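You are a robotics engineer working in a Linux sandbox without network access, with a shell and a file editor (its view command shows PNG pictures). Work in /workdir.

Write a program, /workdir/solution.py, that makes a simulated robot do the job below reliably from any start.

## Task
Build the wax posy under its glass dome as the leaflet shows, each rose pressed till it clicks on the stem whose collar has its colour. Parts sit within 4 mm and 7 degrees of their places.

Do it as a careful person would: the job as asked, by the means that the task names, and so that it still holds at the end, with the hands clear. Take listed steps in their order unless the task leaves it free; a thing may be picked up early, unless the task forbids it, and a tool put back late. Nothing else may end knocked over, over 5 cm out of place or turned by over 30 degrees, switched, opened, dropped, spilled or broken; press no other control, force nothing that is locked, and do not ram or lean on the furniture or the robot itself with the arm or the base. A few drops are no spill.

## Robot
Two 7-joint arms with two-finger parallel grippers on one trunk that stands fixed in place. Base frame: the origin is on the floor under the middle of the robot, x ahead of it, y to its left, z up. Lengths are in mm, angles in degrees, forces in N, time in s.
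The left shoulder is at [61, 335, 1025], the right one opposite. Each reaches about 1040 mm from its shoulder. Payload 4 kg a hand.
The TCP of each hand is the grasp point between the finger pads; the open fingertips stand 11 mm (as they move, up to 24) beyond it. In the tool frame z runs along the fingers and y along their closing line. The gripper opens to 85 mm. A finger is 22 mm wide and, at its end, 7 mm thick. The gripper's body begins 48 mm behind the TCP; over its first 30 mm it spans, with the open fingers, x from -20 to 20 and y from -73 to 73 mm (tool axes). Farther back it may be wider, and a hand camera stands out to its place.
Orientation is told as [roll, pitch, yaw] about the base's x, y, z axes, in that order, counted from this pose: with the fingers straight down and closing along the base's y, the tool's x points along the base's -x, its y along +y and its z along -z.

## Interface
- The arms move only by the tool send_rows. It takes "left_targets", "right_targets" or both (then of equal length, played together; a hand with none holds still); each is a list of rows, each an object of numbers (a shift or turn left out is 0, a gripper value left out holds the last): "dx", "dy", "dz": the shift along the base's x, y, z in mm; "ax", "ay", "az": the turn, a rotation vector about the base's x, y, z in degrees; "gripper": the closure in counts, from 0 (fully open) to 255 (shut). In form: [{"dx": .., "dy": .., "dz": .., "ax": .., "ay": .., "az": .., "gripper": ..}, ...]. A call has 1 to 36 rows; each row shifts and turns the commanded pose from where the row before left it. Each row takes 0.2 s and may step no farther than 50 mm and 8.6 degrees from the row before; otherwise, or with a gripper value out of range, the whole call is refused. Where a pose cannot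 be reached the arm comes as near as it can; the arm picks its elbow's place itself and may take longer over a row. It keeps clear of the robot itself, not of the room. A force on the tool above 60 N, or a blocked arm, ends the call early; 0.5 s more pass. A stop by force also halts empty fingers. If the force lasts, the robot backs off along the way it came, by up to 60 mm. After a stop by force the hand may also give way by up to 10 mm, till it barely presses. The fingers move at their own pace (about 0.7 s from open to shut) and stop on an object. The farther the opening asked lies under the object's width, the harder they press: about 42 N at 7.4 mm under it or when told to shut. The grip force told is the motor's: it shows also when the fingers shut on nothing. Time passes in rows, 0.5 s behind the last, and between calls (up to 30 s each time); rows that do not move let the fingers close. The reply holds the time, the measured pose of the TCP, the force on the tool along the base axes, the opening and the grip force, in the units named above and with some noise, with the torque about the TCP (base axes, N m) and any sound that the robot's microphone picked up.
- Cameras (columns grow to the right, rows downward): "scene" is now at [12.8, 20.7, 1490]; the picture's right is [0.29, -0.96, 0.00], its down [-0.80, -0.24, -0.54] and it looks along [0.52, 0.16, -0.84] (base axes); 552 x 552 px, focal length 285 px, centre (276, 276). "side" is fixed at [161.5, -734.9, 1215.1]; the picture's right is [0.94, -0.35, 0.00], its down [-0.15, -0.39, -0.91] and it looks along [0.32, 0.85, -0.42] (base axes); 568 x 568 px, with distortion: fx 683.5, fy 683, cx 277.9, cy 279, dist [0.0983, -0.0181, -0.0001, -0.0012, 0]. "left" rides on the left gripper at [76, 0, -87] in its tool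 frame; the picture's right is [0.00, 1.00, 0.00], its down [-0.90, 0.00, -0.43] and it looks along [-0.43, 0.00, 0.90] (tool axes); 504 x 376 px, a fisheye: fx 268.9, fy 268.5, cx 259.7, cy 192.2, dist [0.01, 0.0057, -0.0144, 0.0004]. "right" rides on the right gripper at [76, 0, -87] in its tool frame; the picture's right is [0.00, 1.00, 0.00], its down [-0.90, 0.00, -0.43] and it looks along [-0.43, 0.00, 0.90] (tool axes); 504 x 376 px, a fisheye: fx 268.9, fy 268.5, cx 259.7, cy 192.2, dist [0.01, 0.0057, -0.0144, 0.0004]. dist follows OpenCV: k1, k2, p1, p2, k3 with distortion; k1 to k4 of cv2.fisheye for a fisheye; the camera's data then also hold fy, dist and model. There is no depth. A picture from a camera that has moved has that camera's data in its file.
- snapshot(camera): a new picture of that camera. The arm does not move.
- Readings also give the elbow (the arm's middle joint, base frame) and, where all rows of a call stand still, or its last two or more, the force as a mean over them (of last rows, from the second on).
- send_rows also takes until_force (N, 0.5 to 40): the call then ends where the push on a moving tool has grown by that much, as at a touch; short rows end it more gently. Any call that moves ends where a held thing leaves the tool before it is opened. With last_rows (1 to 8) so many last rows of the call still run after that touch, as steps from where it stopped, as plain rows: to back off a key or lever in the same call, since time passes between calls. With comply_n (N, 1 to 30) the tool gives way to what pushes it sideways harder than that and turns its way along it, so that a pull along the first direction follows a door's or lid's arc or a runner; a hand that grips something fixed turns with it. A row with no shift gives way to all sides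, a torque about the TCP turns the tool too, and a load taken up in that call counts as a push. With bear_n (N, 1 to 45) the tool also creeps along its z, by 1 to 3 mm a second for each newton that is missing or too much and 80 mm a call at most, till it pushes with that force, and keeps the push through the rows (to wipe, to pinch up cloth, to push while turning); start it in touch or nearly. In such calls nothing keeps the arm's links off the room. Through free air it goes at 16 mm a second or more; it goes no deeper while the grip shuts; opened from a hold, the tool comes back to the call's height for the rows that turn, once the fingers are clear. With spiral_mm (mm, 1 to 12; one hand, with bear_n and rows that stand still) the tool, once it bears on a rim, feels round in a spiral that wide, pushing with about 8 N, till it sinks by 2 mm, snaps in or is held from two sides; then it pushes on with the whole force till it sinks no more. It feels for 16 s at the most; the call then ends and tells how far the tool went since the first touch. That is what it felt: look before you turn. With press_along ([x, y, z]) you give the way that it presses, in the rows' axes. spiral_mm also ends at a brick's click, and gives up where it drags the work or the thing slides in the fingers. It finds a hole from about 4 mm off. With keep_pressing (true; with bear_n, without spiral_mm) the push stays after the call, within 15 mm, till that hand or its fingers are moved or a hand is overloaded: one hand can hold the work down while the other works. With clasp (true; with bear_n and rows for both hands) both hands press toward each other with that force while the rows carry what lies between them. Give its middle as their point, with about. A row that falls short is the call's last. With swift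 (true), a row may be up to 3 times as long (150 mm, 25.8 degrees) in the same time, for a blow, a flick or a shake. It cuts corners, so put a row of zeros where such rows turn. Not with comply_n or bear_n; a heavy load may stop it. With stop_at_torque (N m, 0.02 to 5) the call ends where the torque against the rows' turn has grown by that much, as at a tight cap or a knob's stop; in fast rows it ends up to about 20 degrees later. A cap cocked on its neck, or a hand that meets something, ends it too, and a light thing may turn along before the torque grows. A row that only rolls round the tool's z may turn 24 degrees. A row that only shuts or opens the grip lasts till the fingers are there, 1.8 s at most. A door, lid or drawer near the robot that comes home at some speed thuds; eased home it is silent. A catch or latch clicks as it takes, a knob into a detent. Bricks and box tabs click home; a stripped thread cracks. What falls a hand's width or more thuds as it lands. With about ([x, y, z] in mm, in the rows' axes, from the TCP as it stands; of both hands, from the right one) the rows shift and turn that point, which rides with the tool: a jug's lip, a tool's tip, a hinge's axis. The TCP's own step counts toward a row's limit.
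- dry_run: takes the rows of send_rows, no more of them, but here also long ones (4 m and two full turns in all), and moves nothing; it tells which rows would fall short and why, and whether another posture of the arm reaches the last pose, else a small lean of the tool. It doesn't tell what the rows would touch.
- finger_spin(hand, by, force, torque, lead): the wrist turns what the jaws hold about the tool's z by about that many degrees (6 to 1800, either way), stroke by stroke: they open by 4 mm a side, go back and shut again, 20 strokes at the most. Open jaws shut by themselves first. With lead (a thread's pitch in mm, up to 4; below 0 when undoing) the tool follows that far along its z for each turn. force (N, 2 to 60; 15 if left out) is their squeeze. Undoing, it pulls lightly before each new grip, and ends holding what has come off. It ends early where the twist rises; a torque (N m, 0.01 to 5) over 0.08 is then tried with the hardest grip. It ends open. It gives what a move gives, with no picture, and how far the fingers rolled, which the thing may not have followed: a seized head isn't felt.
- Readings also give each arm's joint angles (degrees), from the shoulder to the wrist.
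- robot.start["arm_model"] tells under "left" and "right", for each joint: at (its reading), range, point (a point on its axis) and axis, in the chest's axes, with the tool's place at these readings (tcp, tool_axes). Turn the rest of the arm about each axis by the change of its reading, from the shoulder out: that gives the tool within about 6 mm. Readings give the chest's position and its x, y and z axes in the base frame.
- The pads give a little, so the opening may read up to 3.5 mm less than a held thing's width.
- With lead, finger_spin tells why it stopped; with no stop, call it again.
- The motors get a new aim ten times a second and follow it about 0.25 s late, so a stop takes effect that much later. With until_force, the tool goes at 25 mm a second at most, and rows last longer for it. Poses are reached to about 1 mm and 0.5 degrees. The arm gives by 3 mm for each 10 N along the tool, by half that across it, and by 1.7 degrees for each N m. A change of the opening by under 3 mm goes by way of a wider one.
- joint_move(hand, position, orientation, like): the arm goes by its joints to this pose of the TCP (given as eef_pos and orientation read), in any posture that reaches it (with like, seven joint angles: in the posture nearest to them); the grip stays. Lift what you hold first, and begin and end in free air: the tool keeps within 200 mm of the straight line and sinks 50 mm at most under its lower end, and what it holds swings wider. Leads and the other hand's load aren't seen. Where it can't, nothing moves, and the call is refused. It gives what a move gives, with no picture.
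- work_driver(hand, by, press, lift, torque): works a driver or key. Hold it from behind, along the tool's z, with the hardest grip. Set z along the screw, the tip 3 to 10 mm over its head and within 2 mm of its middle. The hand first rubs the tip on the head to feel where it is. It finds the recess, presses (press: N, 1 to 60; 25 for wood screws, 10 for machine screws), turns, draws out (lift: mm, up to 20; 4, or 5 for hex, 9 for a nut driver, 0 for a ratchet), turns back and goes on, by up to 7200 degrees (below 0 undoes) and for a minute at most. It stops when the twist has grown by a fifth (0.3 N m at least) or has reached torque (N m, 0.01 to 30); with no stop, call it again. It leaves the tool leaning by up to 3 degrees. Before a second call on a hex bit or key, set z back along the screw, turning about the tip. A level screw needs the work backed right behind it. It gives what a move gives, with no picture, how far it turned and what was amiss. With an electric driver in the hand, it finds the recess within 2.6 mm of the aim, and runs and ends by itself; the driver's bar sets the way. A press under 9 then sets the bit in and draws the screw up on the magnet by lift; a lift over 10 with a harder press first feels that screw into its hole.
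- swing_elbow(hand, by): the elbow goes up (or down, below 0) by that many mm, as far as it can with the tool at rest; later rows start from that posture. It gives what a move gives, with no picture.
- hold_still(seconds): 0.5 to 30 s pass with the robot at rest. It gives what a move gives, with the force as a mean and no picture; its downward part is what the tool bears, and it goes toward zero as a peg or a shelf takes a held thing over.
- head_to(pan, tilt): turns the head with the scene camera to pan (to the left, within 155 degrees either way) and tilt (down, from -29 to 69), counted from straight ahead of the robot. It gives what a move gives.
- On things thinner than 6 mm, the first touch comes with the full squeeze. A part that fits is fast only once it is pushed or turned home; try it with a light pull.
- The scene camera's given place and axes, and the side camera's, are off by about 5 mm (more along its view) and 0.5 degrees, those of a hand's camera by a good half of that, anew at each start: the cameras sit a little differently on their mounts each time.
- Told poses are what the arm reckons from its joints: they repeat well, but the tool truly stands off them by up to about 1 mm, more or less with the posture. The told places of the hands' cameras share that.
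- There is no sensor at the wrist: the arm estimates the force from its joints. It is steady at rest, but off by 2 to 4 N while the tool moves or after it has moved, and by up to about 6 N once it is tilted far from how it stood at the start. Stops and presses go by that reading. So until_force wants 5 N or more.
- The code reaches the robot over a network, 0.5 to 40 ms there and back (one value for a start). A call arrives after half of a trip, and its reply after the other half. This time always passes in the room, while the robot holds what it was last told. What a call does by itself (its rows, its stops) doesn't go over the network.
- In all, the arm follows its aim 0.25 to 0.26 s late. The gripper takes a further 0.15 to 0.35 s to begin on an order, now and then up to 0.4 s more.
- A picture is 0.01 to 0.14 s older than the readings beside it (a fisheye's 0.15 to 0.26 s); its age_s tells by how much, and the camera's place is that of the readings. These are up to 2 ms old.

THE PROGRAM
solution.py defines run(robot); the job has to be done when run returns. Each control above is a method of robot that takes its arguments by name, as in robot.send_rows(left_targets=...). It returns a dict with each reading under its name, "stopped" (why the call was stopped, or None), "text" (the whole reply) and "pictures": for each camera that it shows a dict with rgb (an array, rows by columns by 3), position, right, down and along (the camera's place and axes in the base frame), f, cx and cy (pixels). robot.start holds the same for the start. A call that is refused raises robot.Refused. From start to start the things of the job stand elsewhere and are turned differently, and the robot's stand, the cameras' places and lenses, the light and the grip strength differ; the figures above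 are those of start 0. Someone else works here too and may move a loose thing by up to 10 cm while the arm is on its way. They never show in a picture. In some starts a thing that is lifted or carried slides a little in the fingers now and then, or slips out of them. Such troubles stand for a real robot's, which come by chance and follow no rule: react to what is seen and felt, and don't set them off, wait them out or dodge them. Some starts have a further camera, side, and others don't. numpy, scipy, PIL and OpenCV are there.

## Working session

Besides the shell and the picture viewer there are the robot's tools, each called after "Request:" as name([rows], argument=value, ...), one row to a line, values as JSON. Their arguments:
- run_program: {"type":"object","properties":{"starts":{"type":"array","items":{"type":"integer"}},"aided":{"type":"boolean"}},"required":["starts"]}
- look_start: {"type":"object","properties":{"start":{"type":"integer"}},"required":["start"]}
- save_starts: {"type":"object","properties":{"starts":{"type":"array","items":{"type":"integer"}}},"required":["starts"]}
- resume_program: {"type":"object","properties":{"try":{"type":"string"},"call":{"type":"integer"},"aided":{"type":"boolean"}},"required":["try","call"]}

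Start 0 reads:
clock: 0.0
left_eef_pos: [450.8, 90.9, 1039.7]
left_orientation: [0.1, 0.1, 0.0]
left_ft_force: [0.0, 0.0, 0.0]
left_wrist_torque: [0.0, 0.0, 0.0]
left_opening: 85.3
left_finger_force: 0.1
left_joint angles: [14.1, 23.5, -26.2, 80.6, 10.3, 78.4, 139.5]
left_elbow: [221.0, 295.9, 1412.1]
right_eef_pos: [478.8, -258.8, 1070.9]
right_orientation: [0.0, -0.1, -0.1]
right_ft_force: [0.0, 0.0, 0.0]
right_wrist_torque: [0.0, 0.0, 0.0]
right_opening: 85.3
right_finger_force: 0.1
right_joint angles: [-33.7, 32.1, -74.1, 81.9, 30.8, 88.6, 141.4]
right_elbow: [235.9, -459.1, 1385.0]
chest position: [0.0, 0.0, 1024.8]
chest axes: [[1.0, 0.0004, 0.0], [-0.0004, 1.0, 0.0], [0.0, 0.0, 1.0]]
head pan, tilt: [16.7, 57.0]
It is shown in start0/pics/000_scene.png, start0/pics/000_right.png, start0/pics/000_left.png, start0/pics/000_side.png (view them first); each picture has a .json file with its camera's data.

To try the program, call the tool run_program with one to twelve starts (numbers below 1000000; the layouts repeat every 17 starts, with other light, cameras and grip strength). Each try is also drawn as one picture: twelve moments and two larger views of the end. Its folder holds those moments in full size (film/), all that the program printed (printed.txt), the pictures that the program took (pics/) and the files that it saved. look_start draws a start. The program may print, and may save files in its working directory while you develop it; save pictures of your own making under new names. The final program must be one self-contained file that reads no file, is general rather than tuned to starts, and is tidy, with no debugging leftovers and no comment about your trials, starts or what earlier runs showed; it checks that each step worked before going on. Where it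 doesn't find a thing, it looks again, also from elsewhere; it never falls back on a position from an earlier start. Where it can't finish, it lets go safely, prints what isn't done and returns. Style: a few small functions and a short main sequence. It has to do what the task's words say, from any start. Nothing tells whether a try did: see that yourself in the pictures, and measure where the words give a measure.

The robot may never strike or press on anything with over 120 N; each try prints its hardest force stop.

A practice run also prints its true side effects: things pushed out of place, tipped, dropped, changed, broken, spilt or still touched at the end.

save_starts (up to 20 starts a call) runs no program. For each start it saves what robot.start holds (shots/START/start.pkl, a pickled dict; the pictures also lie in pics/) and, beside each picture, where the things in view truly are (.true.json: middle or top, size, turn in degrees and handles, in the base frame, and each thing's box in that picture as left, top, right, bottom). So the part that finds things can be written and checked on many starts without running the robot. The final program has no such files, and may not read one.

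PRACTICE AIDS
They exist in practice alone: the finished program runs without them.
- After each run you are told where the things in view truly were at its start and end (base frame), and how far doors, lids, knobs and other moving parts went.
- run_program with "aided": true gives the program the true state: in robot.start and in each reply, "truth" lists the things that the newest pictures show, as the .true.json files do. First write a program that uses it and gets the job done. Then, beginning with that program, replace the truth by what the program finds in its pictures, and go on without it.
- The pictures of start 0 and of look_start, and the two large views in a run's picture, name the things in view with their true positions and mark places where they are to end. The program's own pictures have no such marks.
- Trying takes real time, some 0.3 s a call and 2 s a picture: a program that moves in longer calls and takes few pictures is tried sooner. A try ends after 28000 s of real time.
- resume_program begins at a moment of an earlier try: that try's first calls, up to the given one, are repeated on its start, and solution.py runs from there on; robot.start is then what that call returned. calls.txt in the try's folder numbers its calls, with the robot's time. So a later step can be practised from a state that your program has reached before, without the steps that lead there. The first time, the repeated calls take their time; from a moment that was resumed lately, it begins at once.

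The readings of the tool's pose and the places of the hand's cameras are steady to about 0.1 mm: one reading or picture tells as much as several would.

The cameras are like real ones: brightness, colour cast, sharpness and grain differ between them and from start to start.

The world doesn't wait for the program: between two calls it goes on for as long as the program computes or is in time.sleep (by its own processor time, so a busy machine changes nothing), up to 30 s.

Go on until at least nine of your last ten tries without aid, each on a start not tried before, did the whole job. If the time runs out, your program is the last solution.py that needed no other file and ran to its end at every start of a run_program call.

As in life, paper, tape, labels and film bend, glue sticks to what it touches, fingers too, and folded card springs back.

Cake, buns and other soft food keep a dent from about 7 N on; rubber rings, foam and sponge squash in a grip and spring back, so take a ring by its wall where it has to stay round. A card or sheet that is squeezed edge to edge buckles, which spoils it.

```bash
cd /workdir; ls -laR . | head -50; cat start0/pics/*.json; nproc; free -g; python3 -c "import cv2, scipy, numpy; print(cv2.__version__, scipy.__version__, numpy.__version__)"
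```

```text
.:
total 16
drwxr-xr-x  4 agent agent 4096 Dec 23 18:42 .
drwxr-xr-x 22 root  root  4096 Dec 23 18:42 ..
drwxr-xr-x  2 agent agent 4096 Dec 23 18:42 pics
drwxr-xr-x  3 agent agent 4096 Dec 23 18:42 start0

./pics:
total 8
drwxr-xr-x 2 agent agent 4096 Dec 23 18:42 .
drwxr-xr-x 4 agent agent 4096 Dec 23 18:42 ..

./start0:
total 12
drwxr-xr-x 3 agent agent 4096 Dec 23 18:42 .
drwxr-xr-x 4 agent agent 4096 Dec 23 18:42 ..
drwxr-xr-x 2 agent agent 4096 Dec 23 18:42 pics

./start0/pics:
total 1564
drwxr-xr-x 2 agent agent   4096 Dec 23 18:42 .
drwxr-xr-x 3 agent agent   4096 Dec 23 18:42 ..
-rw-r--r-- 1 agent agent    260 Jan  1  1970 000_left.json
-rw-r--r-- 1 agent agent 316032 Jan  1  1970 000_left.png
-rw-r--r-- 1 agent agent    268 Jan  1  1970 000_right.json
-rw-r--r-- 1 agent agent 311434 Jan  1  1970 000_right.png
-rw-r--r-- 1 agent agent    192 Jan  1  1970 000_scene.json
-rw-r--r-- 1 agent agent 497190 Jan  1  1970 000_scene.png
-rw-r--r-- 1 agent agent    275 Jan  1  1970 000_side.json
-rw-r--r-- 1 agent agent 438545 Jan  1  1970 000_side.png
{"position": [374.2, 91.0, 1126.8], "right": [-0.001, 1.0, 0.0019], "down": [0.9028, 0.0001, 0.43], "along": [0.43, 0.0021, -0.9028], "f": 268.9, "cx": 259.7, "cy": 192.2, "fy": 268.5, "dist": [0.01, 0.0057, -0.0144, 0.0004], "model": "fisheye", "age_s": 0.17}{"position": [402.6, -258.9, 1156.3], "right": [0.0011, 1.0, 0.0006], "down": [0.9017, -0.0013, 0.4324], "along": [0.4324, 0.0002, -0.9017], "f": 268.9, "cx": 259.7, "cy": 192.2, "fy": 268.5, "dist": [0.01, 0.0057, -0.0144, 0.0004], "model": "fisheye", "age_s": 0.161}{"position": [12.8, 20.7, 1490.0], "right": [0.2882, -0.9576, 0.0], "down": [-0.8034, -0.2418, -0.5441], "along": [0.521, 0.1568, -0.839], "f": 285.2, "cx": 276.0, "cy": 276.0, "age_s": 0.037}{"position":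 [161.5, -734.9, 1215.1], "right": [0.9363, -0.3511, 0.0], "down": [-0.1464, -0.3905, -0.9089], "along": [0.3191, 0.851, -0.417], "f": 683.5, "cx": 277.9, "cy": 279.0, "fy": 683.0, "dist": [0.0983, -0.0181, -0.0001, -0.0012, 0], "model": "radial", "age_s": 0.033}2
               total        used        free      shared  buff/cache   available
Mem:               3           0           3           0           0           3
Swap:              0           0           0
4.12.0 1.16.1 2.3.5
```

View /workdir/start0/pics/000_scene.png

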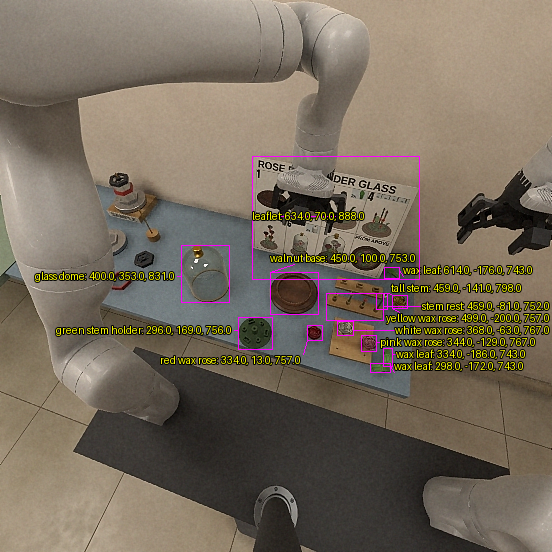

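View /workdir/start0/pics/000_right.png

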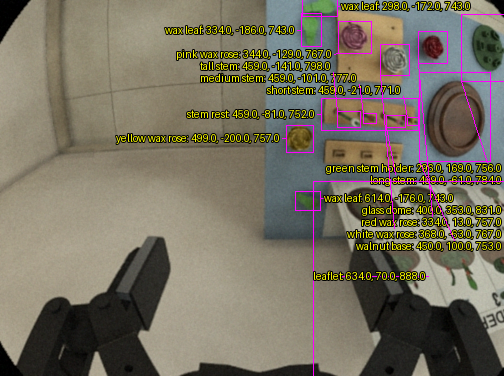

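View /workdir/start0/pics/000_left.png

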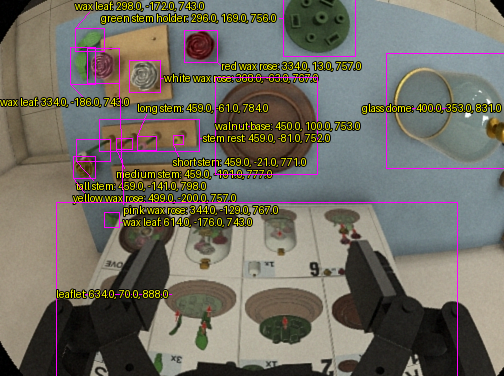

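View /workdir/start0/pics/000_side.png

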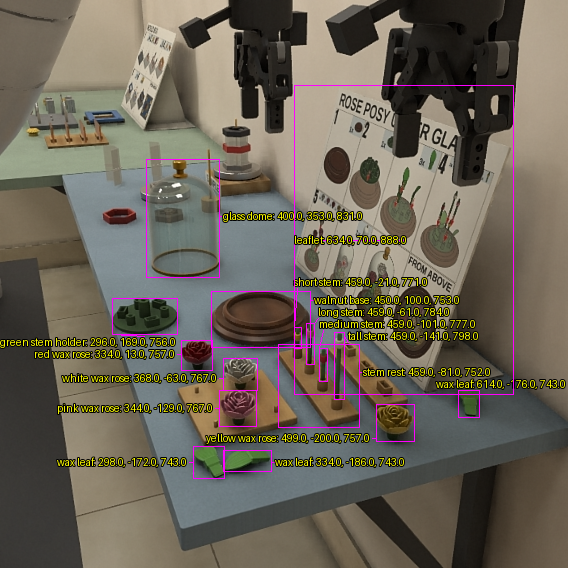

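Request:
save_starts(starts=[0,1,2,3,4,5,6,7,8,9,10,11,12,13,14,15,16])

```text
shots/0: start.pkl, pics/000_scene.true.json, pics/000_right.true.json, pics/000_left.true.json, pics/000_side.true.json
shots/1: start.pkl, pics/000_scene.true.json, pics/000_right.true.json, pics/000_left.true.json, pics/000_side.true.json
shots/2: start.pkl, pics/000_scene.true.json, pics/000_right.true.json, pics/000_left.true.json, pics/000_side.true.json
shots/3: start.pkl, pics/000_scene.true.json, pics/000_right.true.json, pics/000_left.true.json, pics/000_side.true.json
shots/4: start.pkl, pics/000_scene.true.json, pics/000_right.true.json, pics/000_left.true.json, pics/000_side.true.json
shots/5: start.pkl, pics/000_scene.true.json, pics/000_right.true.json, pics/000_left.true.json, pics/000_side.true.json
shots/6: start.pkl, pics/000_scene.true.json, pics/000_right.true.json, pics/000_left.true.json, pics/000_side.true.json
shots/7: start.pkl, pics/000_scene.true.json, pics/000_right.true.json, pics/000_left.true.json, pics/000_side.true.json
shots/8: start.pkl, pics/000_scene.true.json, pics/000_right.true.json, pics/000_left.true.json, pics/000_side.true.json
shots/9: start.pkl, pics/000_scene.true.json, pics/000_right.true.json, pics/000_left.true.json, pics/000_side.true.json
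shots/10: start.pkl, pics/000_scene.true.json, pics/000_right.true.json, pics/000_left.true.json, pics/000_side.true.json
shots/11: start.pkl, pics/000_scene.true.json, pics/000_right.true.json, pics/000_left.true.json, pics/000_side.true.json
shots/12: start.pkl, pics/000_scene.true.json, pics/000_right.true.json, pics/000_left.true.json, pics/000_side.true.json
shots/13: start.pkl, pics/000_scene.true.json, pics/000_right.true.json, pics/000_left.true.json, pics/000_side.true.json
shots/14: start.pkl, pics/000_scene.true.json, pics/000_right.true.json, pics/000_left.true.json, pics/000_side.true.json
shots/15: start.pkl, pics/000_scene.true.json, pics/000_right.true.json, pics/000_left.true.json, pics/000_side.true.json
shots/16: start.pkl, pics/000_scene.true.json, pics/000_right.true.json, pics/000_left.true.json, pics/000_side.true.json
```

```bash
cd /workdir; ls -R shots/0; cat shots/0/pics/000_scene.true.json; echo; cat shots/0/pics/000_side.true.json; python3 -c "
import pickle
s=pickle.load(open('shots/0/start.pkl','rb'))
for k,v in s.items():
    if k=='pictures':
        for c,p in v.items(): print(c,{a:(b if a!='rgb' else b.shape) for a,b in p.items()})
    else: print(k,v)
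"
```

```text
shots/0:
pics
start.pkl

shots/0/pics:
000_left.json
000_left.png
000_left.true.json
000_right.json
000_right.png
000_right.true.json
000_scene.json
000_scene.png
000_scene.true.json
000_side.json
000_side.png
000_side.true.json
{"time_s": 0.0, "things": [{"name": "green stem holder", "centre": [296.0, 169.0, 756.0], "size": [92.0, 92.0, 32.0], "yaw": -112.0, "tilt": 0, "foot_top_z": [740.0, 772.0], "box": [238, 317, 272, 349]}, {"name": "short stem", "centre": [459.0, -21.0, 771.0], "size": [10.0, 10.0, 42.0], "yaw": -90.0, "tilt": 0, "foot_top_z": [750.0, 792.0]}, {"name": "medium stem", "centre": [459.0, -101.0, 777.0], "size": [10.0, 10.0, 55.0], "yaw": -90.0, "tilt": 0, "foot_top_z": [750.0, 805.0]}, {"name": "long stem", "centre": [459.0, -61.0, 784.0], "size": [10.0, 10.0, 68.0], "yaw": -90.0, "tilt": 0, "foot_top_z": [750.0, 818.0]}, {"name": "tall stem", "centre": [459.0, -141.0, 798.0], "size": [10.0, 10.0, 97.0], "yaw": -90.0, "tilt": 0, "foot_top_z": [750.0, 847.0], "box": [376, 293, 387, 309]}, {"name": "wax leaf", "centre": [614.0, -176.0, 743.0], "size": [23.0, 19.0, 48.0], "yaw": -28.0, "tilt": 73, "foot_top_z": [726.0, 759.0], "box": [384, 267, 399, 278]}, {"name": "wax leaf", "centre": [298.0, -172.0, 743.0], "size": [23.0, 19.0, 48.0], "yaw": 12.0, "tilt": 73, "foot_top_z": [726.0, 759.0], "box": [370, 363, 390, 372]}, {"name": "wax leaf", "centre": [334.0, -186.0, 743.0], "size": [23.0, 19.0, 48.0], "yaw": 94.0, "tilt": 73, "foot_top_z": [726.0, 759.0], "box": [383, 348, 392, 366]}, {"name": "glass dome", "centre": [400.0, 353.0, 831.0], "size": [117.0, 117.0, 183.0], "yaw": 123.0, "tilt": 0, "foot_top_z": [740.0, 923.0], "box": [181, 245, 229, 302]}, {"name": "yellow wax rose", "centre": [499.0, -200.0, 757.0], "size": [39.0, 38.0, 34.0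], "yaw": -104.0, "tilt": 0, "foot_top_z": [740.0, 774.0], "box": [392, 295, 407, 308]}, {"name": "red wax rose", "centre": [334.0, 13.0, 757.0], "size": [39.0, 38.0, 34.0], "yaw": -61.0, "tilt": 0, "foot_top_z": [740.0, 774.0], "box": [307, 325, 322, 340]}, {"name": "pink wax rose", "centre": [344.0, -129.0, 767.0], "size": [39.0, 38.0, 34.0], "yaw": 18.0, "tilt": 0, "foot_top_z": [750.0, 784.0], "box": [361, 335, 376, 351]}, {"name": "white wax rose", "centre": [368.0, -63.0, 767.0], "size": [39.0, 38.0, 34.0], "yaw": 138.0, "tilt": 0, "foot_top_z": [750.0, 784.0], "box": [337, 321, 353, 335]}, {"name": "leaflet", "centre": [634.0, 70.0, 888.0], "size": [420.0, 115.0, 296.0], "yaw": -90.0, "tilt": 0, "foot_top_z": [740.0, 1036.0], "box": [252, 156, 419, 279]}, {"name": "walnut base", "centre": [450.0, 100.0, 753.0], "size": [144.0, 144.0, 27.0], "yaw": -90.0, "tilt": 0, "foot_top_z": [740.0, 767.0], "box": [270, 272, 318, 314]}, {"name": "stem rest", "centre": [459.0, -81.0, 752.0], "size": [160.0, 40.0, 24.0], "yaw": -90.0, "tilt": 0, "foot_top_z": [740.0, 764.0], "box": [326, 293, 383, 320]}]}
{"time_s": 0.0, "things": [{"name": "green stem holder", "centre": [296.0, 169.0, 756.0], "size": [92.0, 92.0, 32.0], "yaw": -112.0, "tilt": 0, "foot_top_z": [740.0, 772.0], "box": [112, 298, 177, 334]}, {"name": "short stem", "centre": [459.0, -21.0, 771.0], "size": [10.0, 10.0, 42.0], "yaw": -90.0, "tilt": 0, "foot_top_z": [750.0, 792.0], "box": [294, 327, 301, 348]}, {"name": "medium stem", "centre": [459.0, -101.0, 777.0], "size": [10.0, 10.0, 55.0], "yaw": -90.0, "tilt": 0, "foot_top_z": [750.0, 805.0], "box": [319, 348, 327, 381]}, {"name": "long stem", "centre": [459.0, -61.0, 784.0], "size": [10.0, 10.0, 68.0], "yaw": -90.0, "tilt": 0, "foot_top_z": [750.0, 818.0], "box":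 [306, 323, 314, 364]}, {"name": "tall stem", "centre": [459.0, -141.0, 798.0], "size": [10.0, 10.0, 97.0], "yaw": -90.0, "tilt": 0, "foot_top_z": [750.0, 847.0], "box": [334, 332, 344, 399]}, {"name": "wax leaf", "centre": [614.0, -176.0, 743.0], "size": [23.0, 19.0, 48.0], "yaw": -28.0, "tilt": 73, "foot_top_z": [726.0, 759.0], "box": [458, 390, 479, 417]}, {"name": "wax leaf", "centre": [298.0, -172.0, 743.0], "size": [23.0, 19.0, 48.0], "yaw": 12.0, "tilt": 73, "foot_top_z": [726.0, 759.0], "box": [193, 446, 224, 478]}, {"name": "wax leaf", "centre": [334.0, -186.0, 743.0], "size": [23.0, 19.0, 48.0], "yaw": 94.0, "tilt": 73, "foot_top_z": [726.0, 759.0], "box": [223, 450, 271, 471]}, {"name": "glass dome", "centre": [400.0, 353.0, 831.0], "size": [117.0, 117.0, 183.0], "yaw": 123.0, "tilt": 0, "foot_top_z": [740.0, 923.0], "box": [146, 159, 219, 277]}, {"name": "yellow wax rose", "centre": [499.0, -200.0, 757.0], "size": [39.0, 38.0, 34.0], "yaw": -104.0, "tilt": 0, "foot_top_z": [740.0, 774.0], "box": [376, 404, 414, 441]}, {"name": "red wax rose", "centre": [334.0, 13.0, 757.0], "size": [39.0, 38.0, 34.0], "yaw": -61.0, "tilt": 0, "foot_top_z": [740.0, 774.0], "box": [181, 340, 212, 370]}, {"name": "pink wax rose", "centre": [344.0, -129.0, 767.0], "size": [39.0, 38.0, 34.0], "yaw": 18.0, "tilt": 0, "foot_top_z": [750.0, 784.0], "box": [219, 390, 256, 426]}, {"name": "white wax rose", "centre": [368.0, -63.0, 767.0], "size": [39.0, 38.0, 34.0], "yaw": 138.0, "tilt": 0, "foot_top_z": [750.0, 784.0], "box": [223, 358, 257, 390]}, {"name": "leaflet", "centre": [634.0, 70.0, 888.0], "size": [420.0, 115.0, 296.0], "yaw": -90.0, "tilt": 0, "foot_top_z": [740.0, 1036.0], "box": [294, 85, 513, 394]}, {"name": "walnut base", "centre": [450.0, 100.0, 753.0], "size": [144.0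, 144.0, 27.0], "yaw": -90.0, "tilt": 0, "foot_top_z": [740.0, 767.0], "box": [211, 291, 310, 347]}, {"name": "stem rest", "centre": [459.0, -81.0, 752.0], "size": [160.0, 40.0, 24.0], "yaw": -90.0, "tilt": 0, "foot_top_z": [740.0, 764.0], "box": [278, 344, 359, 427]}]}stopped None
text clock: 0.0
left_eef_pos: [450.8, 90.9, 1039.7]
left_orientation: [0.1, 0.1, 0.0]
left_ft_force: [0.0, 0.0, 0.0]
left_wrist_torque: [0.0, 0.0, 0.0]
left_opening: 85.3
left_finger_force: 0.1
left_joint angles: [14.1, 23.5, -26.2, 80.6, 10.3, 78.4, 139.5]
left_elbow: [221.0, 295.9, 1412.1]
right_eef_pos: [478.8, -258.8, 1070.9]
right_orientation: [0.0, -0.1, -0.1]
right_ft_force: [0.0, 0.0, 0.0]
right_wrist_torque: [0.0, 0.0, 0.0]
right_opening: 85.3
right_finger_force: 0.1
right_joint angles: [-33.7, 32.1, -74.1, 81.9, 30.8, 88.6, 141.4]
right_elbow: [235.9, -459.1, 1385.0]
chest position: [0.0, 0.0, 1024.8]
chest axes: [[1.0, 0.0004, 0.0], [-0.0004, 1.0, 0.0], [0.0, 0.0, 1.0]]
head pan, tilt: [16.7, 57.0]
clock 0.0
left_eef_pos [450.8, 90.9, 1039.7]
left_orientation [0.1, 0.1, 0.0]
left_ft_force [0.0, 0.0, 0.0]
left_wrist_torque [0.0, 0.0, 0.0]
left_opening 85.3
left_finger_force 0.1
left_joint angles [14.1, 23.5, -26.2, 80.6, 10.3, 78.4, 139.5]
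left_elbow [221.0, 295.9, 1412.1]
right_eef_pos [478.8, -258.8, 1070.9]
right_orientation [0.0, -0.1, -0.1]
right_ft_force [0.0, 0.0, 0.0]
right_wrist_torque [0.0, 0.0, 0.0]
right_opening 85.3
right_finger_force 0.1
right_joint angles [-33.7, 32.1, -74.1, 81.9, 30.8, 88.6, 141.4]
right_elbow [235.9, -459.1, 1385.0]
chest position [0.0, 0.0, 1024.8]
chest axes [[1.0, 0.0004, 0.0], [-0.0004, 1.0, 0.0], [0.0, 0.0, 1.0]]
head pan, tilt [16.7, 57.0]
scene {'position': array([  12.8,   20.7, 1490. ]), 'right': array([ 0.2882, -0.9576,  0.    ]), 'down': array([-0.8034, -0.2418, -0.5441]), 'along': array([ 0.521 ,  0.1568, -0.839 ]), 'f': 285.2, 'cx': 276.0, 'cy': 276.0, 'age_s': 0.037, 'rgb': (552, 552, 3)}
right {'position': array([ 402.6, -258.9, 1156.3]), 'right': array([1.1e-03, 1.0e+00, 6.0e-04]), 'down': array([ 0.9017, -0.0013,  0.4324]), 'along': array([ 4.324e-01,  2.000e-04, -9.017e-01]), 'f': 268.9, 'cx': 259.7, 'cy': 192.2, 'fy': 268.5, 'dist': array([ 0.01  ,  0.0057, -0.0144,  0.0004]), 'model': 'fisheye', 'age_s': 0.161, 'rgb': (376, 504, 3)}
left {'position': array([ 374.2,   91. , 1126.8]), 'right': array([-0.001 ,  1.    ,  0.0019]), 'down': array([9.028e-01, 1.000e-04, 4.300e-01]), 'along': array([ 0.43  ,  0.0021, -0.9028]), 'f': 268.9, 'cx': 259.7, 'cy': 192.2, 'fy': 268.5, 'dist': array([ 0.01  ,  0.0057, -0.0144,  0.0004]), 'model': 'fisheye', 'age_s': 0.17, 'rgb': (376, 504, 3)}
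side {'position': array([ 161.5, -734.9, 1215.1]), 'right': array([ 0.9363, -0.3511,  0.    ]), 'down': array([-0.1464, -0.3905, -0.9089]), 'along': array([ 0.3191,  0.851 , -0.417 ]), 'f': 683.5, 'cx': 277.9, 'cy': 279.0, 'fy': 683.0, 'dist': array([ 0.0983, -0.0181, -0.0001, -0.0012,  0.    ]), 'model': 'radial', 'age_s': 0.033, 'rgb': (568, 568, 3)}
arm_model {'left': {'at': [14.13, 23.45, -26.16, 80.62, 10.31, 78.39, 139.47], 'range': [[-175.0, 175.0], [-126.0, 126.0], [-175.0, 175.0], [2.0, 145.0], [-175.0, 175.0], [-117.0, 117.0], [-175.0, 175.0]], 'point': [[60.0, 330.0, -128.4], [61.3, 335.2, 0.0], [144.1, 320.9, 193.0], [221.4, 295.6, 387.1], [372.6, 158.1, 345.9], [451.4, 90.6, 324.4], [451.0, 90.6, 157.0]], 'axis': [[0.0, 0.0, -1.0], [0.2442, 0.9697, 0.0], [0.386, -0.0972, 0.9174], [0.6114, 0.7716, -0.1755], [0.7445, -0.636, -0.203], [0.6495, 0.7603, -0.0002], [-0.0015, 0.001, -1.0]], 'slides': [False, False, False, False, False, False, False], 'tcp': [450.8, 90.8, 14.9], 'tool_axes': [[-1.0, -0.0005, 0.0015], [-0.0005, 1.0, 0.001], [-0.0015, 0.001, -1.0]]}, 'right': {'at': [-33.65, 32.07, -74.06, 81.85, 30.77, 88.56, 141.36], 'range': [[-175.0, 175.0], [-126.0, 126.0], [-175.0, 175.0], [2.0, 145.0], [-175.0, 175.0], [-117.0, 117.0], [-175.0, 175.0]], 'point': [[60.0, -330.0, -128.4], [57.0, -334.5, 0.0], [146.5, -401.7, 178.3], [236.1, -459.2, 359.8], [395.7, -325.0, 358.0], [478.4, -258.9, 355.5], [478.5, -258.8, 188.0]], 'axis': [[0.0, 0.0, 1.0], [0.5541, 0.8324, 0.0], [-0.4419, 0.2942, -0.8474], [-0.5261, 0.6801, 0.5105], [-0.7819, -0.623, 0.0242], [-0.6232, 0.7821, -0.0011], [-0.0014, 0.0004, 1.0]], 'slides': [False, False, False, False, False, False, False], 'tcp': [478.7, -258.9, 46.0], 'tool_axes': [[-1.0, 0.0016, -0.0014], [0.0016, 1.0, -0.0004], [0.0014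, -0.0004, -1.0]]}}
```

```bash
cd /workdir; python3 -c "
import pickle, json, numpy as np
from PIL import Image
for i in range(17):
    s=pickle.load(open(f'shots/{i}/start.pkl','rb'))
    print('== start',i, s['left_eef_pos'], s['right_eef_pos'], s['left_orientation'], s['right_orientation'], s['head pan, tilt'], s['chest position'], {c:(p['rgb'].shape[:2],p['f']) for c,p in s['pictures'].items()}, s['pictures']['scene']['position'])
    T={}
    for c in s['pictures']:
        for t in json.load(open(f'shots/{i}/pics/000_{c}.true.json'))['things']:
            T[(t['name'],tuple(t['centre']))]=t
    for k in sorted(T):
        t=T[k]; print('   ',t['name'],t['centre'],t['size'],t['yaw'],t['tilt'],t['foot_top_z'])
" > truth.txt; head -120 truth.txt; grep == truth.txt
python3 -c "
from PIL import Image
import pickle
for cam in ['scene','side']:
  for g in range(3):
    W=Image.new('RGB',(3*600,2*600))
    for k in range(6):
        i=g*6+k
        if i>16: break
        s=pickle.load(open(f'/workdir/shots/{i}/start.pkl','rb'))
        if cam in s['pictures']: W.paste(Image.fromarray(s['pictures'][cam]['rgb']),(k%3*600,k//3*600))
    W.save(f'/workdir/pics/m_{cam}{g}.png')
"
```

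```text
== start 0 [450.8, 90.9, 1039.7] [478.8, -258.8, 1070.9] [0.1, 0.1, 0.0] [0.0, -0.1, -0.1] [16.7, 57.0] [0.0, 0.0, 1024.8] {'scene': ((552, 552), 285.2), 'right': ((376, 504), 268.9), 'left': ((376, 504), 268.9), 'side': ((568, 568), 683.5)} [  12.8   20.7 1490. ]
    glass dome [400.0, 353.0, 831.0] [117.0, 117.0, 183.0] 123.0 0 [740.0, 923.0]
    green stem holder [296.0, 169.0, 756.0] [92.0, 92.0, 32.0] -112.0 0 [740.0, 772.0]
    leaflet [634.0, 70.0, 888.0] [420.0, 115.0, 296.0] -90.0 0 [740.0, 1036.0]
    long stem [459.0, -61.0, 784.0] [10.0, 10.0, 68.0] -90.0 0 [750.0, 818.0]
    medium stem [459.0, -101.0, 777.0] [10.0, 10.0, 55.0] -90.0 0 [750.0, 805.0]
    pink wax rose [344.0, -129.0, 767.0] [39.0, 38.0, 34.0] 18.0 0 [750.0, 784.0]
    red wax rose [334.0, 13.0, 757.0] [39.0, 38.0, 34.0] -61.0 0 [740.0, 774.0]
    short stem [459.0, -21.0, 771.0] [10.0, 10.0, 42.0] -90.0 0 [750.0, 792.0]
    stem rest [459.0, -81.0, 752.0] [160.0, 40.0, 24.0] -90.0 0 [740.0, 764.0]
    tall stem [459.0, -141.0, 798.0] [10.0, 10.0, 97.0] -90.0 0 [750.0, 847.0]
    walnut base [450.0, 100.0, 753.0] [144.0, 144.0, 27.0] -90.0 0 [740.0, 767.0]
    wax leaf [298.0, -172.0, 743.0] [23.0, 19.0, 48.0] 12.0 73 [726.0, 759.0]
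    wax leaf [334.0, -186.0, 743.0] [23.0, 19.0, 48.0] 94.0 73 [726.0, 759.0]
    wax leaf [614.0, -176.0, 743.0] [23.0, 19.0, 48.0] -28.0 73 [726.0, 759.0]
    white wax rose [368.0, -63.0, 767.0] [39.0, 38.0, 34.0] 138.0 0 [750.0, 784.0]
    yellow wax rose [499.0, -200.0, 757.0] [39.0, 38.0, 34.0] -104.0 0 [740.0, 774.0]
== start 1 [483.3, 248.3, 1030.2] [423.3, -179.2, 1062.2] [0.0, 0.0, -0.1] [0.1, 0.0, 0.1] [14.1, 62.7] [-0.0, 0.2, 1024.9] {'scene': ((552, 552), 272.2), 'right': ((376, 504), 268.9), 'left': ((376, 504), 268.9), 'side': ((568, 568), 690.2)} [   7.1   15.9 1483.1]
    glass dome [431.0, 387.0, 831.0] [117.0, 117.0, 183.0] -145.0 0 [740.0, 923.0]
    green stem holder [309.0, 73.0, 756.0] [92.0, 92.0, 32.0] 164.0 0 [740.0, 772.0]
    leaflet [632.0, 9.0, 888.0] [420.0, 115.0, 296.0] -87.0 0 [740.0, 1036.0]
    long stem [460.0, -107.0, 784.0] [10.0, 10.0, 68.0] -91.0 0 [750.0, 818.0]
    medium stem [459.0, -147.0, 777.0] [10.0, 10.0, 55.0] -91.0 0 [750.0, 805.0]
    pink wax rose [330.0, -249.0, 757.0] [39.0, 38.0, 34.0] -52.0 0 [740.0, 774.0]
    red wax rose [317.0, -23.0, 757.0] [39.0, 38.0, 34.0] 163.0 0 [740.0, 774.0]
    rose rest [350.0, -140.0, 749.0] [110.0, 110.0, 18.0] -90.0 0 [740.0, 758.0]
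    short stem [460.0, -67.0, 771.0] [10.0, 10.0, 42.0] -91.0 0 [750.0, 792.0]
    stem rest [459.0, -127.0, 752.0] [160.0, 40.0, 24.0] -91.0 0 [740.0, 764.0]
    tall stem [458.0, -187.0, 798.0] [10.0, 10.0, 97.0] -91.0 0 [750.0, 847.0]
    wax leaf [414.0, -246.0, 743.0] [23.0, 19.0, 48.0] 17.0 73 [726.0, 759.0]
    wax leaf [417.0, 215.0, 743.0] [23.0, 19.0, 48.0] 20.0 73 [726.0, 759.0]
    wax leaf [528.0, -27.0, 743.0] [23.0, 19.0, 48.0] -8.0 73 [726.0, 759.0]
    white wax rose [490.0, 259.0, 757.0] [39.0, 38.0, 34.0] -36.0 0 [740.0, 774.0]
    yellow wax rose [632.0, -255.0, 757.0] [39.0, 38.0, 34.0] -63.0 0 [740.0, 774.0]
== start 2 [451.0, 88.0, 1072.0] [541.5, -385.5, 1034.0] [0.0, 0.0, 0.0] [-0.1, 0.0, 0.1] [3.3, 57.3] [-0.1, 0.0, 1024.8] {'scene': ((552, 552), 275.3), 'right': ((376, 504), 268.9), 'left': ((376, 504), 268.9), 'side': ((568, 568), 625.6)} [  15.5    4.1 1489.6]
    glass dome [570.0, 217.0, 831.0] [117.0, 117.0, 183.0] 164.0 0 [740.0, 923.0]
    green stem holder [419.0, 199.0, 756.0] [92.0, 92.0, 32.0] -180.0 0 [740.0, 772.0]
    leaflet [739.0, 38.0, 888.0] [420.0, 115.0, 296.0] -91.0 0 [740.0, 1036.0]
    long stem [560.0, -125.0, 784.0] [10.0, 10.0, 68.0] -90.0 0 [750.0, 818.0]
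    medium stem [560.0, -165.0, 777.0] [10.0, 10.0, 55.0] -90.0 0 [750.0, 805.0]
    pink wax rose [418.0, -34.0, 757.0] [39.0, 38.0, 34.0] -164.0 0 [740.0, 774.0]
    red wax rose [459.0, -190.0, 767.0] [39.0, 38.0, 34.0] 50.0 0 [750.0, 784.0]
    rose rest [459.0, -172.0, 749.0] [110.0, 110.0, 18.0] -98.0 0 [740.0, 758.0]
    short stem [560.0, -85.0, 771.0] [10.0, 10.0, 42.0] -90.0 0 [750.0, 792.0]
    tall stem [560.0, -205.0, 798.0] [10.0, 10.0, 97.0] -90.0 0 [750.0, 847.0]
    walnut base [550.0, 50.0, 753.0] [144.0, 144.0, 27.0] -90.0 0 [740.0, 767.0]
    wax leaf [431.0, 93.0, 743.0] [23.0, 19.0, 48.0] -15.0 73 [726.0, 759.0]
    wax leaf [611.0, -275.0, 743.0] [23.0, 19.0, 48.0] -132.0 73 [726.0, 759.0]
    wax leaf [643.0, -228.0, 743.0] [23.0, 19.0, 48.0] 21.0 73 [726.0, 759.0]
    white wax rose [377.0, -159.0, 757.0] [39.0, 38.0, 34.0] 8.0 0 [740.0, 774.0]
    yellow wax rose [454.0, -274.0, 757.0] [39.0, 38.0, 34.0] 13.0 0 [740.0, 774.0]
== start 3 [420.8, 185.8, 1084.6] [498.8, -216.6, 1038.0] [0.0, 0.0, 0.0] [0.0, -0.5, 0.4] [7.4, 47.6] [0.1, -0.0, 1024.8] {'scene': ((552, 552), 284.2), 'right': ((376, 504), 268.9), 'left': ((376, 504), 268.9), 'side': ((568, 568), 530.3)} [  24.9   10.6 1502.6]
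    glass dome [629.0, 332.0, 831.0] [117.0, 117.0, 183.0] -141.0 0 [740.0, 923.0]
    green stem holder [446.0, 239.0, 756.0] [92.0, 92.0, 32.0] 47.0 0 [740.0, 772.0]
    leaf rest [675.0, -135.0, 751.0] [140.0, 40.0, 21.0] -90.0 0 [740.0, 761.0]
    long stem [614.0, -101.0, 784.0] [10.0, 10.0, 68.0] -90.0 0 [750.0, 818.0]
    medium stem [614.0, -141.0, 777.0] [10.0, 10.0, 55.0] -90.0 0 [750.0, 805.0]
    pink wax rose [601.0, -262.0, 757.0] [39.0, 38.0, 34.0] 174.0 0 [740.0, 774.0]
    red wax rose [535.0, -249.0, 757.0] [39.0, 38.0, 34.0] -126.0 0 [740.0, 774.0]
    rose rest [518.0, -132.0, 749.0] [110.0, 110.0, 18.0] -92.0 0 [740.0, 758.0]
    short stem [614.0, -61.0, 771.0] [10.0, 10.0, 42.0] -90.0 0 [750.0, 792.0]
    stem rest [614.0, -121.0, 752.0] [160.0, 40.0, 24.0] -90.0 0 [740.0, 764.0]
    tall stem [615.0, -181.0, 798.0] [10.0, 10.0, 97.0] -90.0 0 [750.0, 847.0]
    wax leaf [470.0, 35.0, 743.0] [23.0, 19.0, 48.0] 117.0 73 [726.0, 759.0]
    wax leaf [478.0, 141.0, 743.0] [23.0, 19.0, 48.0] -11.0 73 [726.0, 759.0]
    wax leaf [809.0, -286.0, 740.0] [23.0, 19.0, 48.0] -174.0 79 [726.0, 754.0]
    white wax rose [679.0, -256.0, 757.0] [39.0, 38.0, 34.0] -69.0 0 [740.0, 774.0]
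    yellow wax rose [464.0, -110.0, 767.0] [39.0, 38.0, 34.0] 133.0 0 [750.0, 784.0]
== start 4 [516.1, 170.2, 1011.0] [494.1, -226.2, 994.1] [0.0, 0.1, 0.2] [0.0, 0.0, 0.0] [6.1, 57.6] [0.1, 0.0, 1024.8] {'scene': ((552, 552), 234.8), 'right': ((376, 504), 268.9), 'left': ((376, 504), 268.9), 'side': ((568, 568), 752.5)} [  14.7    7.5 1489.1]
    glass dome [455.0, 348.0, 831.0] [117.0, 117.0, 183.0] -127.0 0 [740.0, 923.0]
    green stem holder [372.0, 193.0, 756.0] [92.0, 92.0, 32.0] -99.0 0 [740.0, 772.0]
    leaf rest [525.0, -135.0, 751.0] [140.0, 40.0, 21.0] -90.0 0 [740.0, 761.0]
    leaflet [639.0, 3.0, 888.0] [420.0, 115.0, 296.0] -91.0 0 [740.0, 1036.0]
    long stem [459.0, -104.0, 784.0] [10.0, 10.0, 68.0] -97.0 0 [750.0, 818.0]
    medium stem [454.0, -143.0, 777.0] [10.0, 10.0, 55.0] -97.0 0 [750.0, 805.0]
    pink wax rose [333.0, -171.0, 767.0] [39.0, 38.0, 34.0] 85.0 0 [750.0, 784.0]
    red wax rose [332.0, -27.0, 757.0] [39.0, 38.0, 34.0] 130.0 0 [740.0, 774.0]
    short stem [464.0, -64.0, 771.0] [10.0, 10.0, 42.0] -97.0 0 [750.0, 792.0]
    stem rest [456.0, -124.0, 752.0] [160.0, 40.0, 24.0] -97.0 0 [740.0, 764.0]
    tall stem [449.0, -183.0, 798.0] [10.0, 10.0, 97.0] -97.0 0 [750.0, 847.0]
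    wax leaf [392.0, -212.0, 743.0] [23.0, 19.0, 48.0] 7.0 73 [726.0, 759.0]
    wax leaf [486.0, -256.0, 743.0] [23.0, 19.0, 48.0] 74.0 73 [726.0, 759.0]
    wax leaf [648.0, -267.0, 743.0] [23.0, 19.0, 48.0] -118.0 73 [726.0, 759.0]
    white wax rose [317.0, 48.0, 757.0] [39.0, 38.0, 34.0] -129.0 0 [740.0, 774.0]
    yellow wax rose [298.0, -244.0, 757.0] [39.0, 38.0, 34.0] 100.0 0 [740.0, 774.0]
== start 5 [488.2, 238.6, 1005.9] [443.8, -120.1, 1038.1] [0.0, 0.0, 0.0] [0.0, 0.0, 0.0] [6.4, 59.0] [0.2, 0.1, 1024.7] {'scene': ((552, 552), 223.5), 'right': ((376, 504), 268.9), 'left': ((376, 504), 268.9), 'side': ((568, 568), 718.0)} [  13.2    7.8 1487.6]
    glass dome [464.0, 315.0, 831.0] [117.0, 117.0, 183.0] -100.0 0 [740.0, 923.0]
    green stem holder [323.0, 362.0, 756.0] [92.0, 92.0, 32.0] 96.0 0 [740.0, 772.0]
    leaflet [635.0, 94.0, 888.0] [420.0, 115.0, 296.0] -90.0 0 [740.0, 1036.0]
    long stem [470.0, -56.0, 784.0] [10.0, 10.0, 68.0] -90.0 0 [750.0, 818.0]
    medium stem [470.0, -96.0, 777.0] [10.0, 10.0, 55.0] -90.0 0 [750.0, 805.0]
    pink wax rose [377.0, -87.0, 767.0] [39.0, 38.0, 34.0] 60.0 0 [750.0, 784.0]
    red wax rose [285.0, -204.0, 757.0] [39.0, 38.0, 34.0] 50.0 0 [740.0, 774.0]
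    short stem [470.0, -16.0, 771.0] [10.0, 10.0, 42.0] -90.0 0 [750.0, 792.0]
    stem rest [470.0, -76.0, 752.0] [160.0, 40.0, 24.0] -90.0 0 [740.0, 764.0]
    tall stem [470.0, -136.0, 798.0] [10.0, 10.0, 97.0] -90.0 0 [750.0, 847.0]
    walnut base [450.0, 100.0, 753.0] [144.0, 144.0, 27.0] -90.0 0 [740.0, 767.0]
    wax leaf [316.0, 248.0, 743.0] [23.0, 19.0, 48.0] 44.0 73 [726.0, 759.0]
    wax leaf [372.0, 18.0, 743.0] [23.0, 19.0, 48.0] 15.0 73 [726.0, 759.0]
    wax leaf [504.0, -190.0, 743.0] [23.0, 19.0, 48.0] 36.0 73 [726.0, 759.0]
    white wax rose [309.0, 28.0, 757.0] [39.0, 38.0, 34.0] 118.0 0 [740.0, 774.0]
    yellow wax rose [381.0, -187.0, 757.0] [39.0, 38.0, 34.0] 42.0 0 [740.0, 774.0]
== start 6 [437.7, 139.6, 1051.8] [477.7, -257.8, 1027.9] [0.0, 0.0, 0.0] [0.0, 0.0, 0.2] [6.8, 59.3] [0.0, -0.0, 1024.7] {'scene': ((552, 552), 246.6), 'right': ((376, 504), 268.9), 'left': ((376, 504), 268.9), 'side': ((568, 568), 759.0)} [  12.8    8.2 1487.2]
    glass dome [478.0, 236.0, 831.0] [117.0, 117.0, 183.0] -96.0 0 [740.0, 923.0]
    green stem holder [329.0, 318.0, 756.0] [92.0, 92.0, 32.0] 56.0 0 [740.0, 772.0]
    leaf rest [525.0, -135.0, 751.0] [140.0, 40.0, 21.0] -90.0 0 [740.0, 761.0]
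    leaflet [630.0, 59.0, 888.0] [420.0, 115.0, 296.0] -90.0 0 [740.0, 1036.0]
    long stem [452.0, -109.0, 784.0] [10.0, 10.0, 68.0] -95.0 0 [750.0, 818.0]
    medium stem [449.0, -149.0, 777.0] [10.0, 10.0, 55.0] -95.0 0 [750.0, 805.0]
    pink wax rose [488.0, -264.0, 757.0] [39.0, 38.0, 34.0] -105.0 0 [740.0, 774.0]
    red wax rose [330.0, 154.0, 757.0] [39.0, 38.0, 34.0] 149.0 0 [740.0, 774.0]
    short stem [456.0, -70.0, 771.0] [10.0, 10.0, 42.0] -95.0 0 [750.0, 792.0]
    stem rest [451.0, -129.0, 752.0] [160.0, 40.0, 24.0] -95.0 0 [740.0, 764.0]
    tall stem [446.0, -189.0, 798.0] [10.0, 10.0, 97.0] -95.0 0 [750.0, 847.0]
    wax leaf [431.0, -257.0, 743.0] [23.0, 19.0, 48.0] -145.0 73 [726.0, 759.0]
    wax leaf [509.0, -108.0, 748.0] [23.0, 19.0, 48.0] 95.0 85 [736.0, 759.0]
    wax leaf [533.0, -234.0, 743.0] [23.0, 19.0, 48.0] 120.0 73 [726.0, 759.0]
    white wax rose [329.0, 54.0, 757.0] [39.0, 38.0, 34.0] 146.0 0 [740.0, 774.0]
    yellow wax rose [342.0, -272.0, 757.0] [39.0, 38.0, 34.0] -20.0 0 [740.0, 774.0]
== start 7 [491.8, 232.4, 1053.3] [492.8, -230.3, 1042.8] [0.0, 0.0, 0.2] [-0.1, -0.1, 0.1] [11.1, 62.3] [-0.0, 0.1, 1024.7] {'scene': ((552, 552), 271.9), 'right': ((376, 504), 268.9), 'left': ((376, 504), 268.9), 'side': ((568, 568), 623.3)} [   8.4   12.6 1483.6]
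== start 0 [450.8, 90.9, 1039.7] [478.8, -258.8, 1070.9] [0.1, 0.1, 0.0] [0.0, -0.1, -0.1] [16.7, 57.0] [0.0, 0.0, 1024.8] {'scene': ((552, 552), 285.2), 'right': ((376, 504), 268.9), 'left': ((376, 504), 268.9), 'side': ((568, 568), 683.5)} [  12.8   20.7 1490. ]
== start 1 [483.3, 248.3, 1030.2] [423.3, -179.2, 1062.2] [0.0, 0.0, -0.1] [0.1, 0.0, 0.1] [14.1, 62.7] [-0.0, 0.2, 1024.9] {'scene': ((552, 552), 272.2), 'right': ((376, 504), 268.9), 'left': ((376, 504), 268.9), 'side': ((568, 568), 690.2)} [   7.1   15.9 1483.1]
== start 2 [451.0, 88.0, 1072.0] [541.5, -385.5, 1034.0] [0.0, 0.0, 0.0] [-0.1, 0.0, 0.1] [3.3, 57.3] [-0.1, 0.0, 1024.8] {'scene': ((552, 552), 275.3), 'right': ((376, 504), 268.9), 'left': ((376, 504), 268.9), 'side': ((568, 568), 625.6)} [  15.5    4.1 1489.6]
== start 3 [420.8, 185.8, 1084.6] [498.8, -216.6, 1038.0] [0.0, 0.0, 0.0] [0.0, -0.5, 0.4] [7.4, 47.6] [0.1, -0.0, 1024.8] {'scene': ((552, 552), 284.2), 'right': ((376, 504), 268.9), 'left': ((376, 504), 268.9), 'side': ((568, 568), 530.3)} [  24.9   10.6 1502.6]
== start 4 [516.1, 170.2, 1011.0] [494.1, -226.2, 994.1] [0.0, 0.1, 0.2] [0.0, 0.0, 0.0] [6.1, 57.6] [0.1, 0.0, 1024.8] {'scene': ((552, 552), 234.8), 'right': ((376, 504), 268.9), 'left': ((376, 504), 268.9), 'side': ((568, 568), 752.5)} [  14.7    7.5 1489.1]
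== start 5 [488.2, 238.6, 1005.9] [443.8, -120.1, 1038.1] [0.0, 0.0, 0.0] [0.0, 0.0, 0.0] [6.4, 59.0] [0.2, 0.1, 1024.7] {'scene': ((552, 552), 223.5), 'right': ((376, 504), 268.9), 'left': ((376, 504), 268.9), 'side': ((568, 568), 718.0)} [  13.2    7.8 1487.6]
== start 6 [437.7, 139.6, 1051.8] [477.7, -257.8, 1027.9] [0.0, 0.0, 0.0] [0.0, 0.0, 0.2] [6.8, 59.3] [0.0, -0.0, 1024.7] {'scene': ((552, 552), 246.6), 'right': ((376, 504), 268.9), 'left': ((376, 504), 268.9), 'side': ((568, 568), 759.0)} [  12.8    8.2 1487.2]
== start 7 [491.8, 232.4, 1053.3] [492.8, -230.3, 1042.8] [0.0, 0.0, 0.2] [-0.1, -0.1, 0.1] [11.1, 62.3] [-0.0, 0.1, 1024.7] {'scene': ((552, 552), 271.9), 'right': ((376, 504), 268.9), 'left': ((376, 504), 268.9), 'side': ((568, 568), 623.3)} [   8.4   12.6 1483.6]
== start 8 [533.6, 102.9, 979.5] [483.4, -438.1, 1000.0] [0.0, 0.0, 0.0] [0.0, 0.0, 0.1] [2.3, 53.3] [-0.1, 0.0, 1024.8] {'scene': ((552, 552), 281.7), 'right': ((376, 504), 268.9), 'left': ((376, 504), 268.9), 'side': ((568, 568), 759.0)} [  19.9    3.  1494.7]
== start 9 [431.0, 160.7, 1089.5] [531.7, -304.9, 985.0] [0.1, 0.0, 0.1] [0.0, 0.0, 0.0] [-4.3, 65.0] [0.0, 0.0, 1024.9] {'scene': ((552, 552), 217.7), 'right': ((376, 504), 268.9), 'left': ((376, 504), 268.9), 'side': ((568, 568), 759.0)} [   5.9   -4.6 1480.6]
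== start 10 [448.3, 99.5, 1067.2] [473.6, -266.7, 1080.8] [-0.1, 0.2, 0.1] [0.0, 0.0, 0.0] [3.4, 54.0] [0.2, 0.1, 1024.8] {'scene': ((552, 552), 208.9), 'right': ((376, 504), 268.9), 'left': ((376, 504), 268.9), 'side': ((568, 568), 510.9)} [  19.     4.4 1493.8]
== start 11 [457.5, 47.5, 1013.2] [521.5, -348.3, 993.9] [0.0, 0.0, 0.1] [0.1, 0.0, 0.0] [-16.9, 63.8] [0.2, 0.1, 1025.0] {'scene': ((552, 552), 236.9), 'right': ((376, 504), 268.9), 'left': ((376, 504), 268.9), 'side': ((568, 568), 618.1)} [   5.   -18.4 1481.9]
== start 12 [535.9, 325.3, 980.7] [513.7, -178.2, 987.4] [0.0, 0.0, 0.0] [0.0, 0.0, 0.0] [11.7, 58.7] [-0.1, -0.2, 1025.0] {'scene': ((552, 552), 248.1), 'right': ((376, 504), 268.9), 'left': ((376, 504), 268.9), 'side': ((568, 568), 528.4)} [  12.6   14.2 1487.9]
== start 13 [528.2, 127.1, 1024.1] [502.7, -205.8, 1045.2] [0.0, 0.0, 0.0] [0.0, 0.0, 0.0] [6.6, 60.6] [-0.0, -0.1, 1024.9] {'scene': ((552, 552), 266.7), 'right': ((376, 504), 268.9), 'left': ((376, 504), 268.9), 'side': ((568, 568), 759.0)} [  11.2    7.7 1485.6]
== start 14 [426.5, 172.8, 1086.0] [472.8, -268.2, 1045.2] [0.0, 0.0, 0.1] [0.0, -0.1, 0.0] [5.7, 54.6] [0.2, 0.2, 1024.8] {'scene': ((552, 552), 275.2), 'right': ((376, 504), 268.9), 'left': ((376, 504), 268.9), 'side': ((568, 568), 759.0)} [  18.2    7.5 1493. ]
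== start 15 [464.8, 281.1, 1055.2] [517.4, -165.4, 1012.5] [0.0, 0.0, 0.0] [0.0, 0.0, 0.0] [19.8, 66.5] [-0.0, -0.0, 1024.9] {'scene': ((552, 552), 232.1), 'right': ((376, 504), 268.9), 'left': ((376, 504), 268.9), 'side': ((568, 568), 582.9)} [7.0000e-01 2.0400e+01 1.4789e+03]
== start 16 [513.2, 178.9, 1043.5] [527.3, -268.7, 988.5] [0.0, 0.0, 0.0] [0.0, 0.0, 0.0] [9.8, 62.6] [0.1, 0.1, 1024.8] {'scene': ((552, 552), 223.1), 'right': ((376, 504), 268.9), 'left': ((376, 504), 268.9), 'side': ((568, 568), 759.0)} [   8.3   11.1 1483.2]
```

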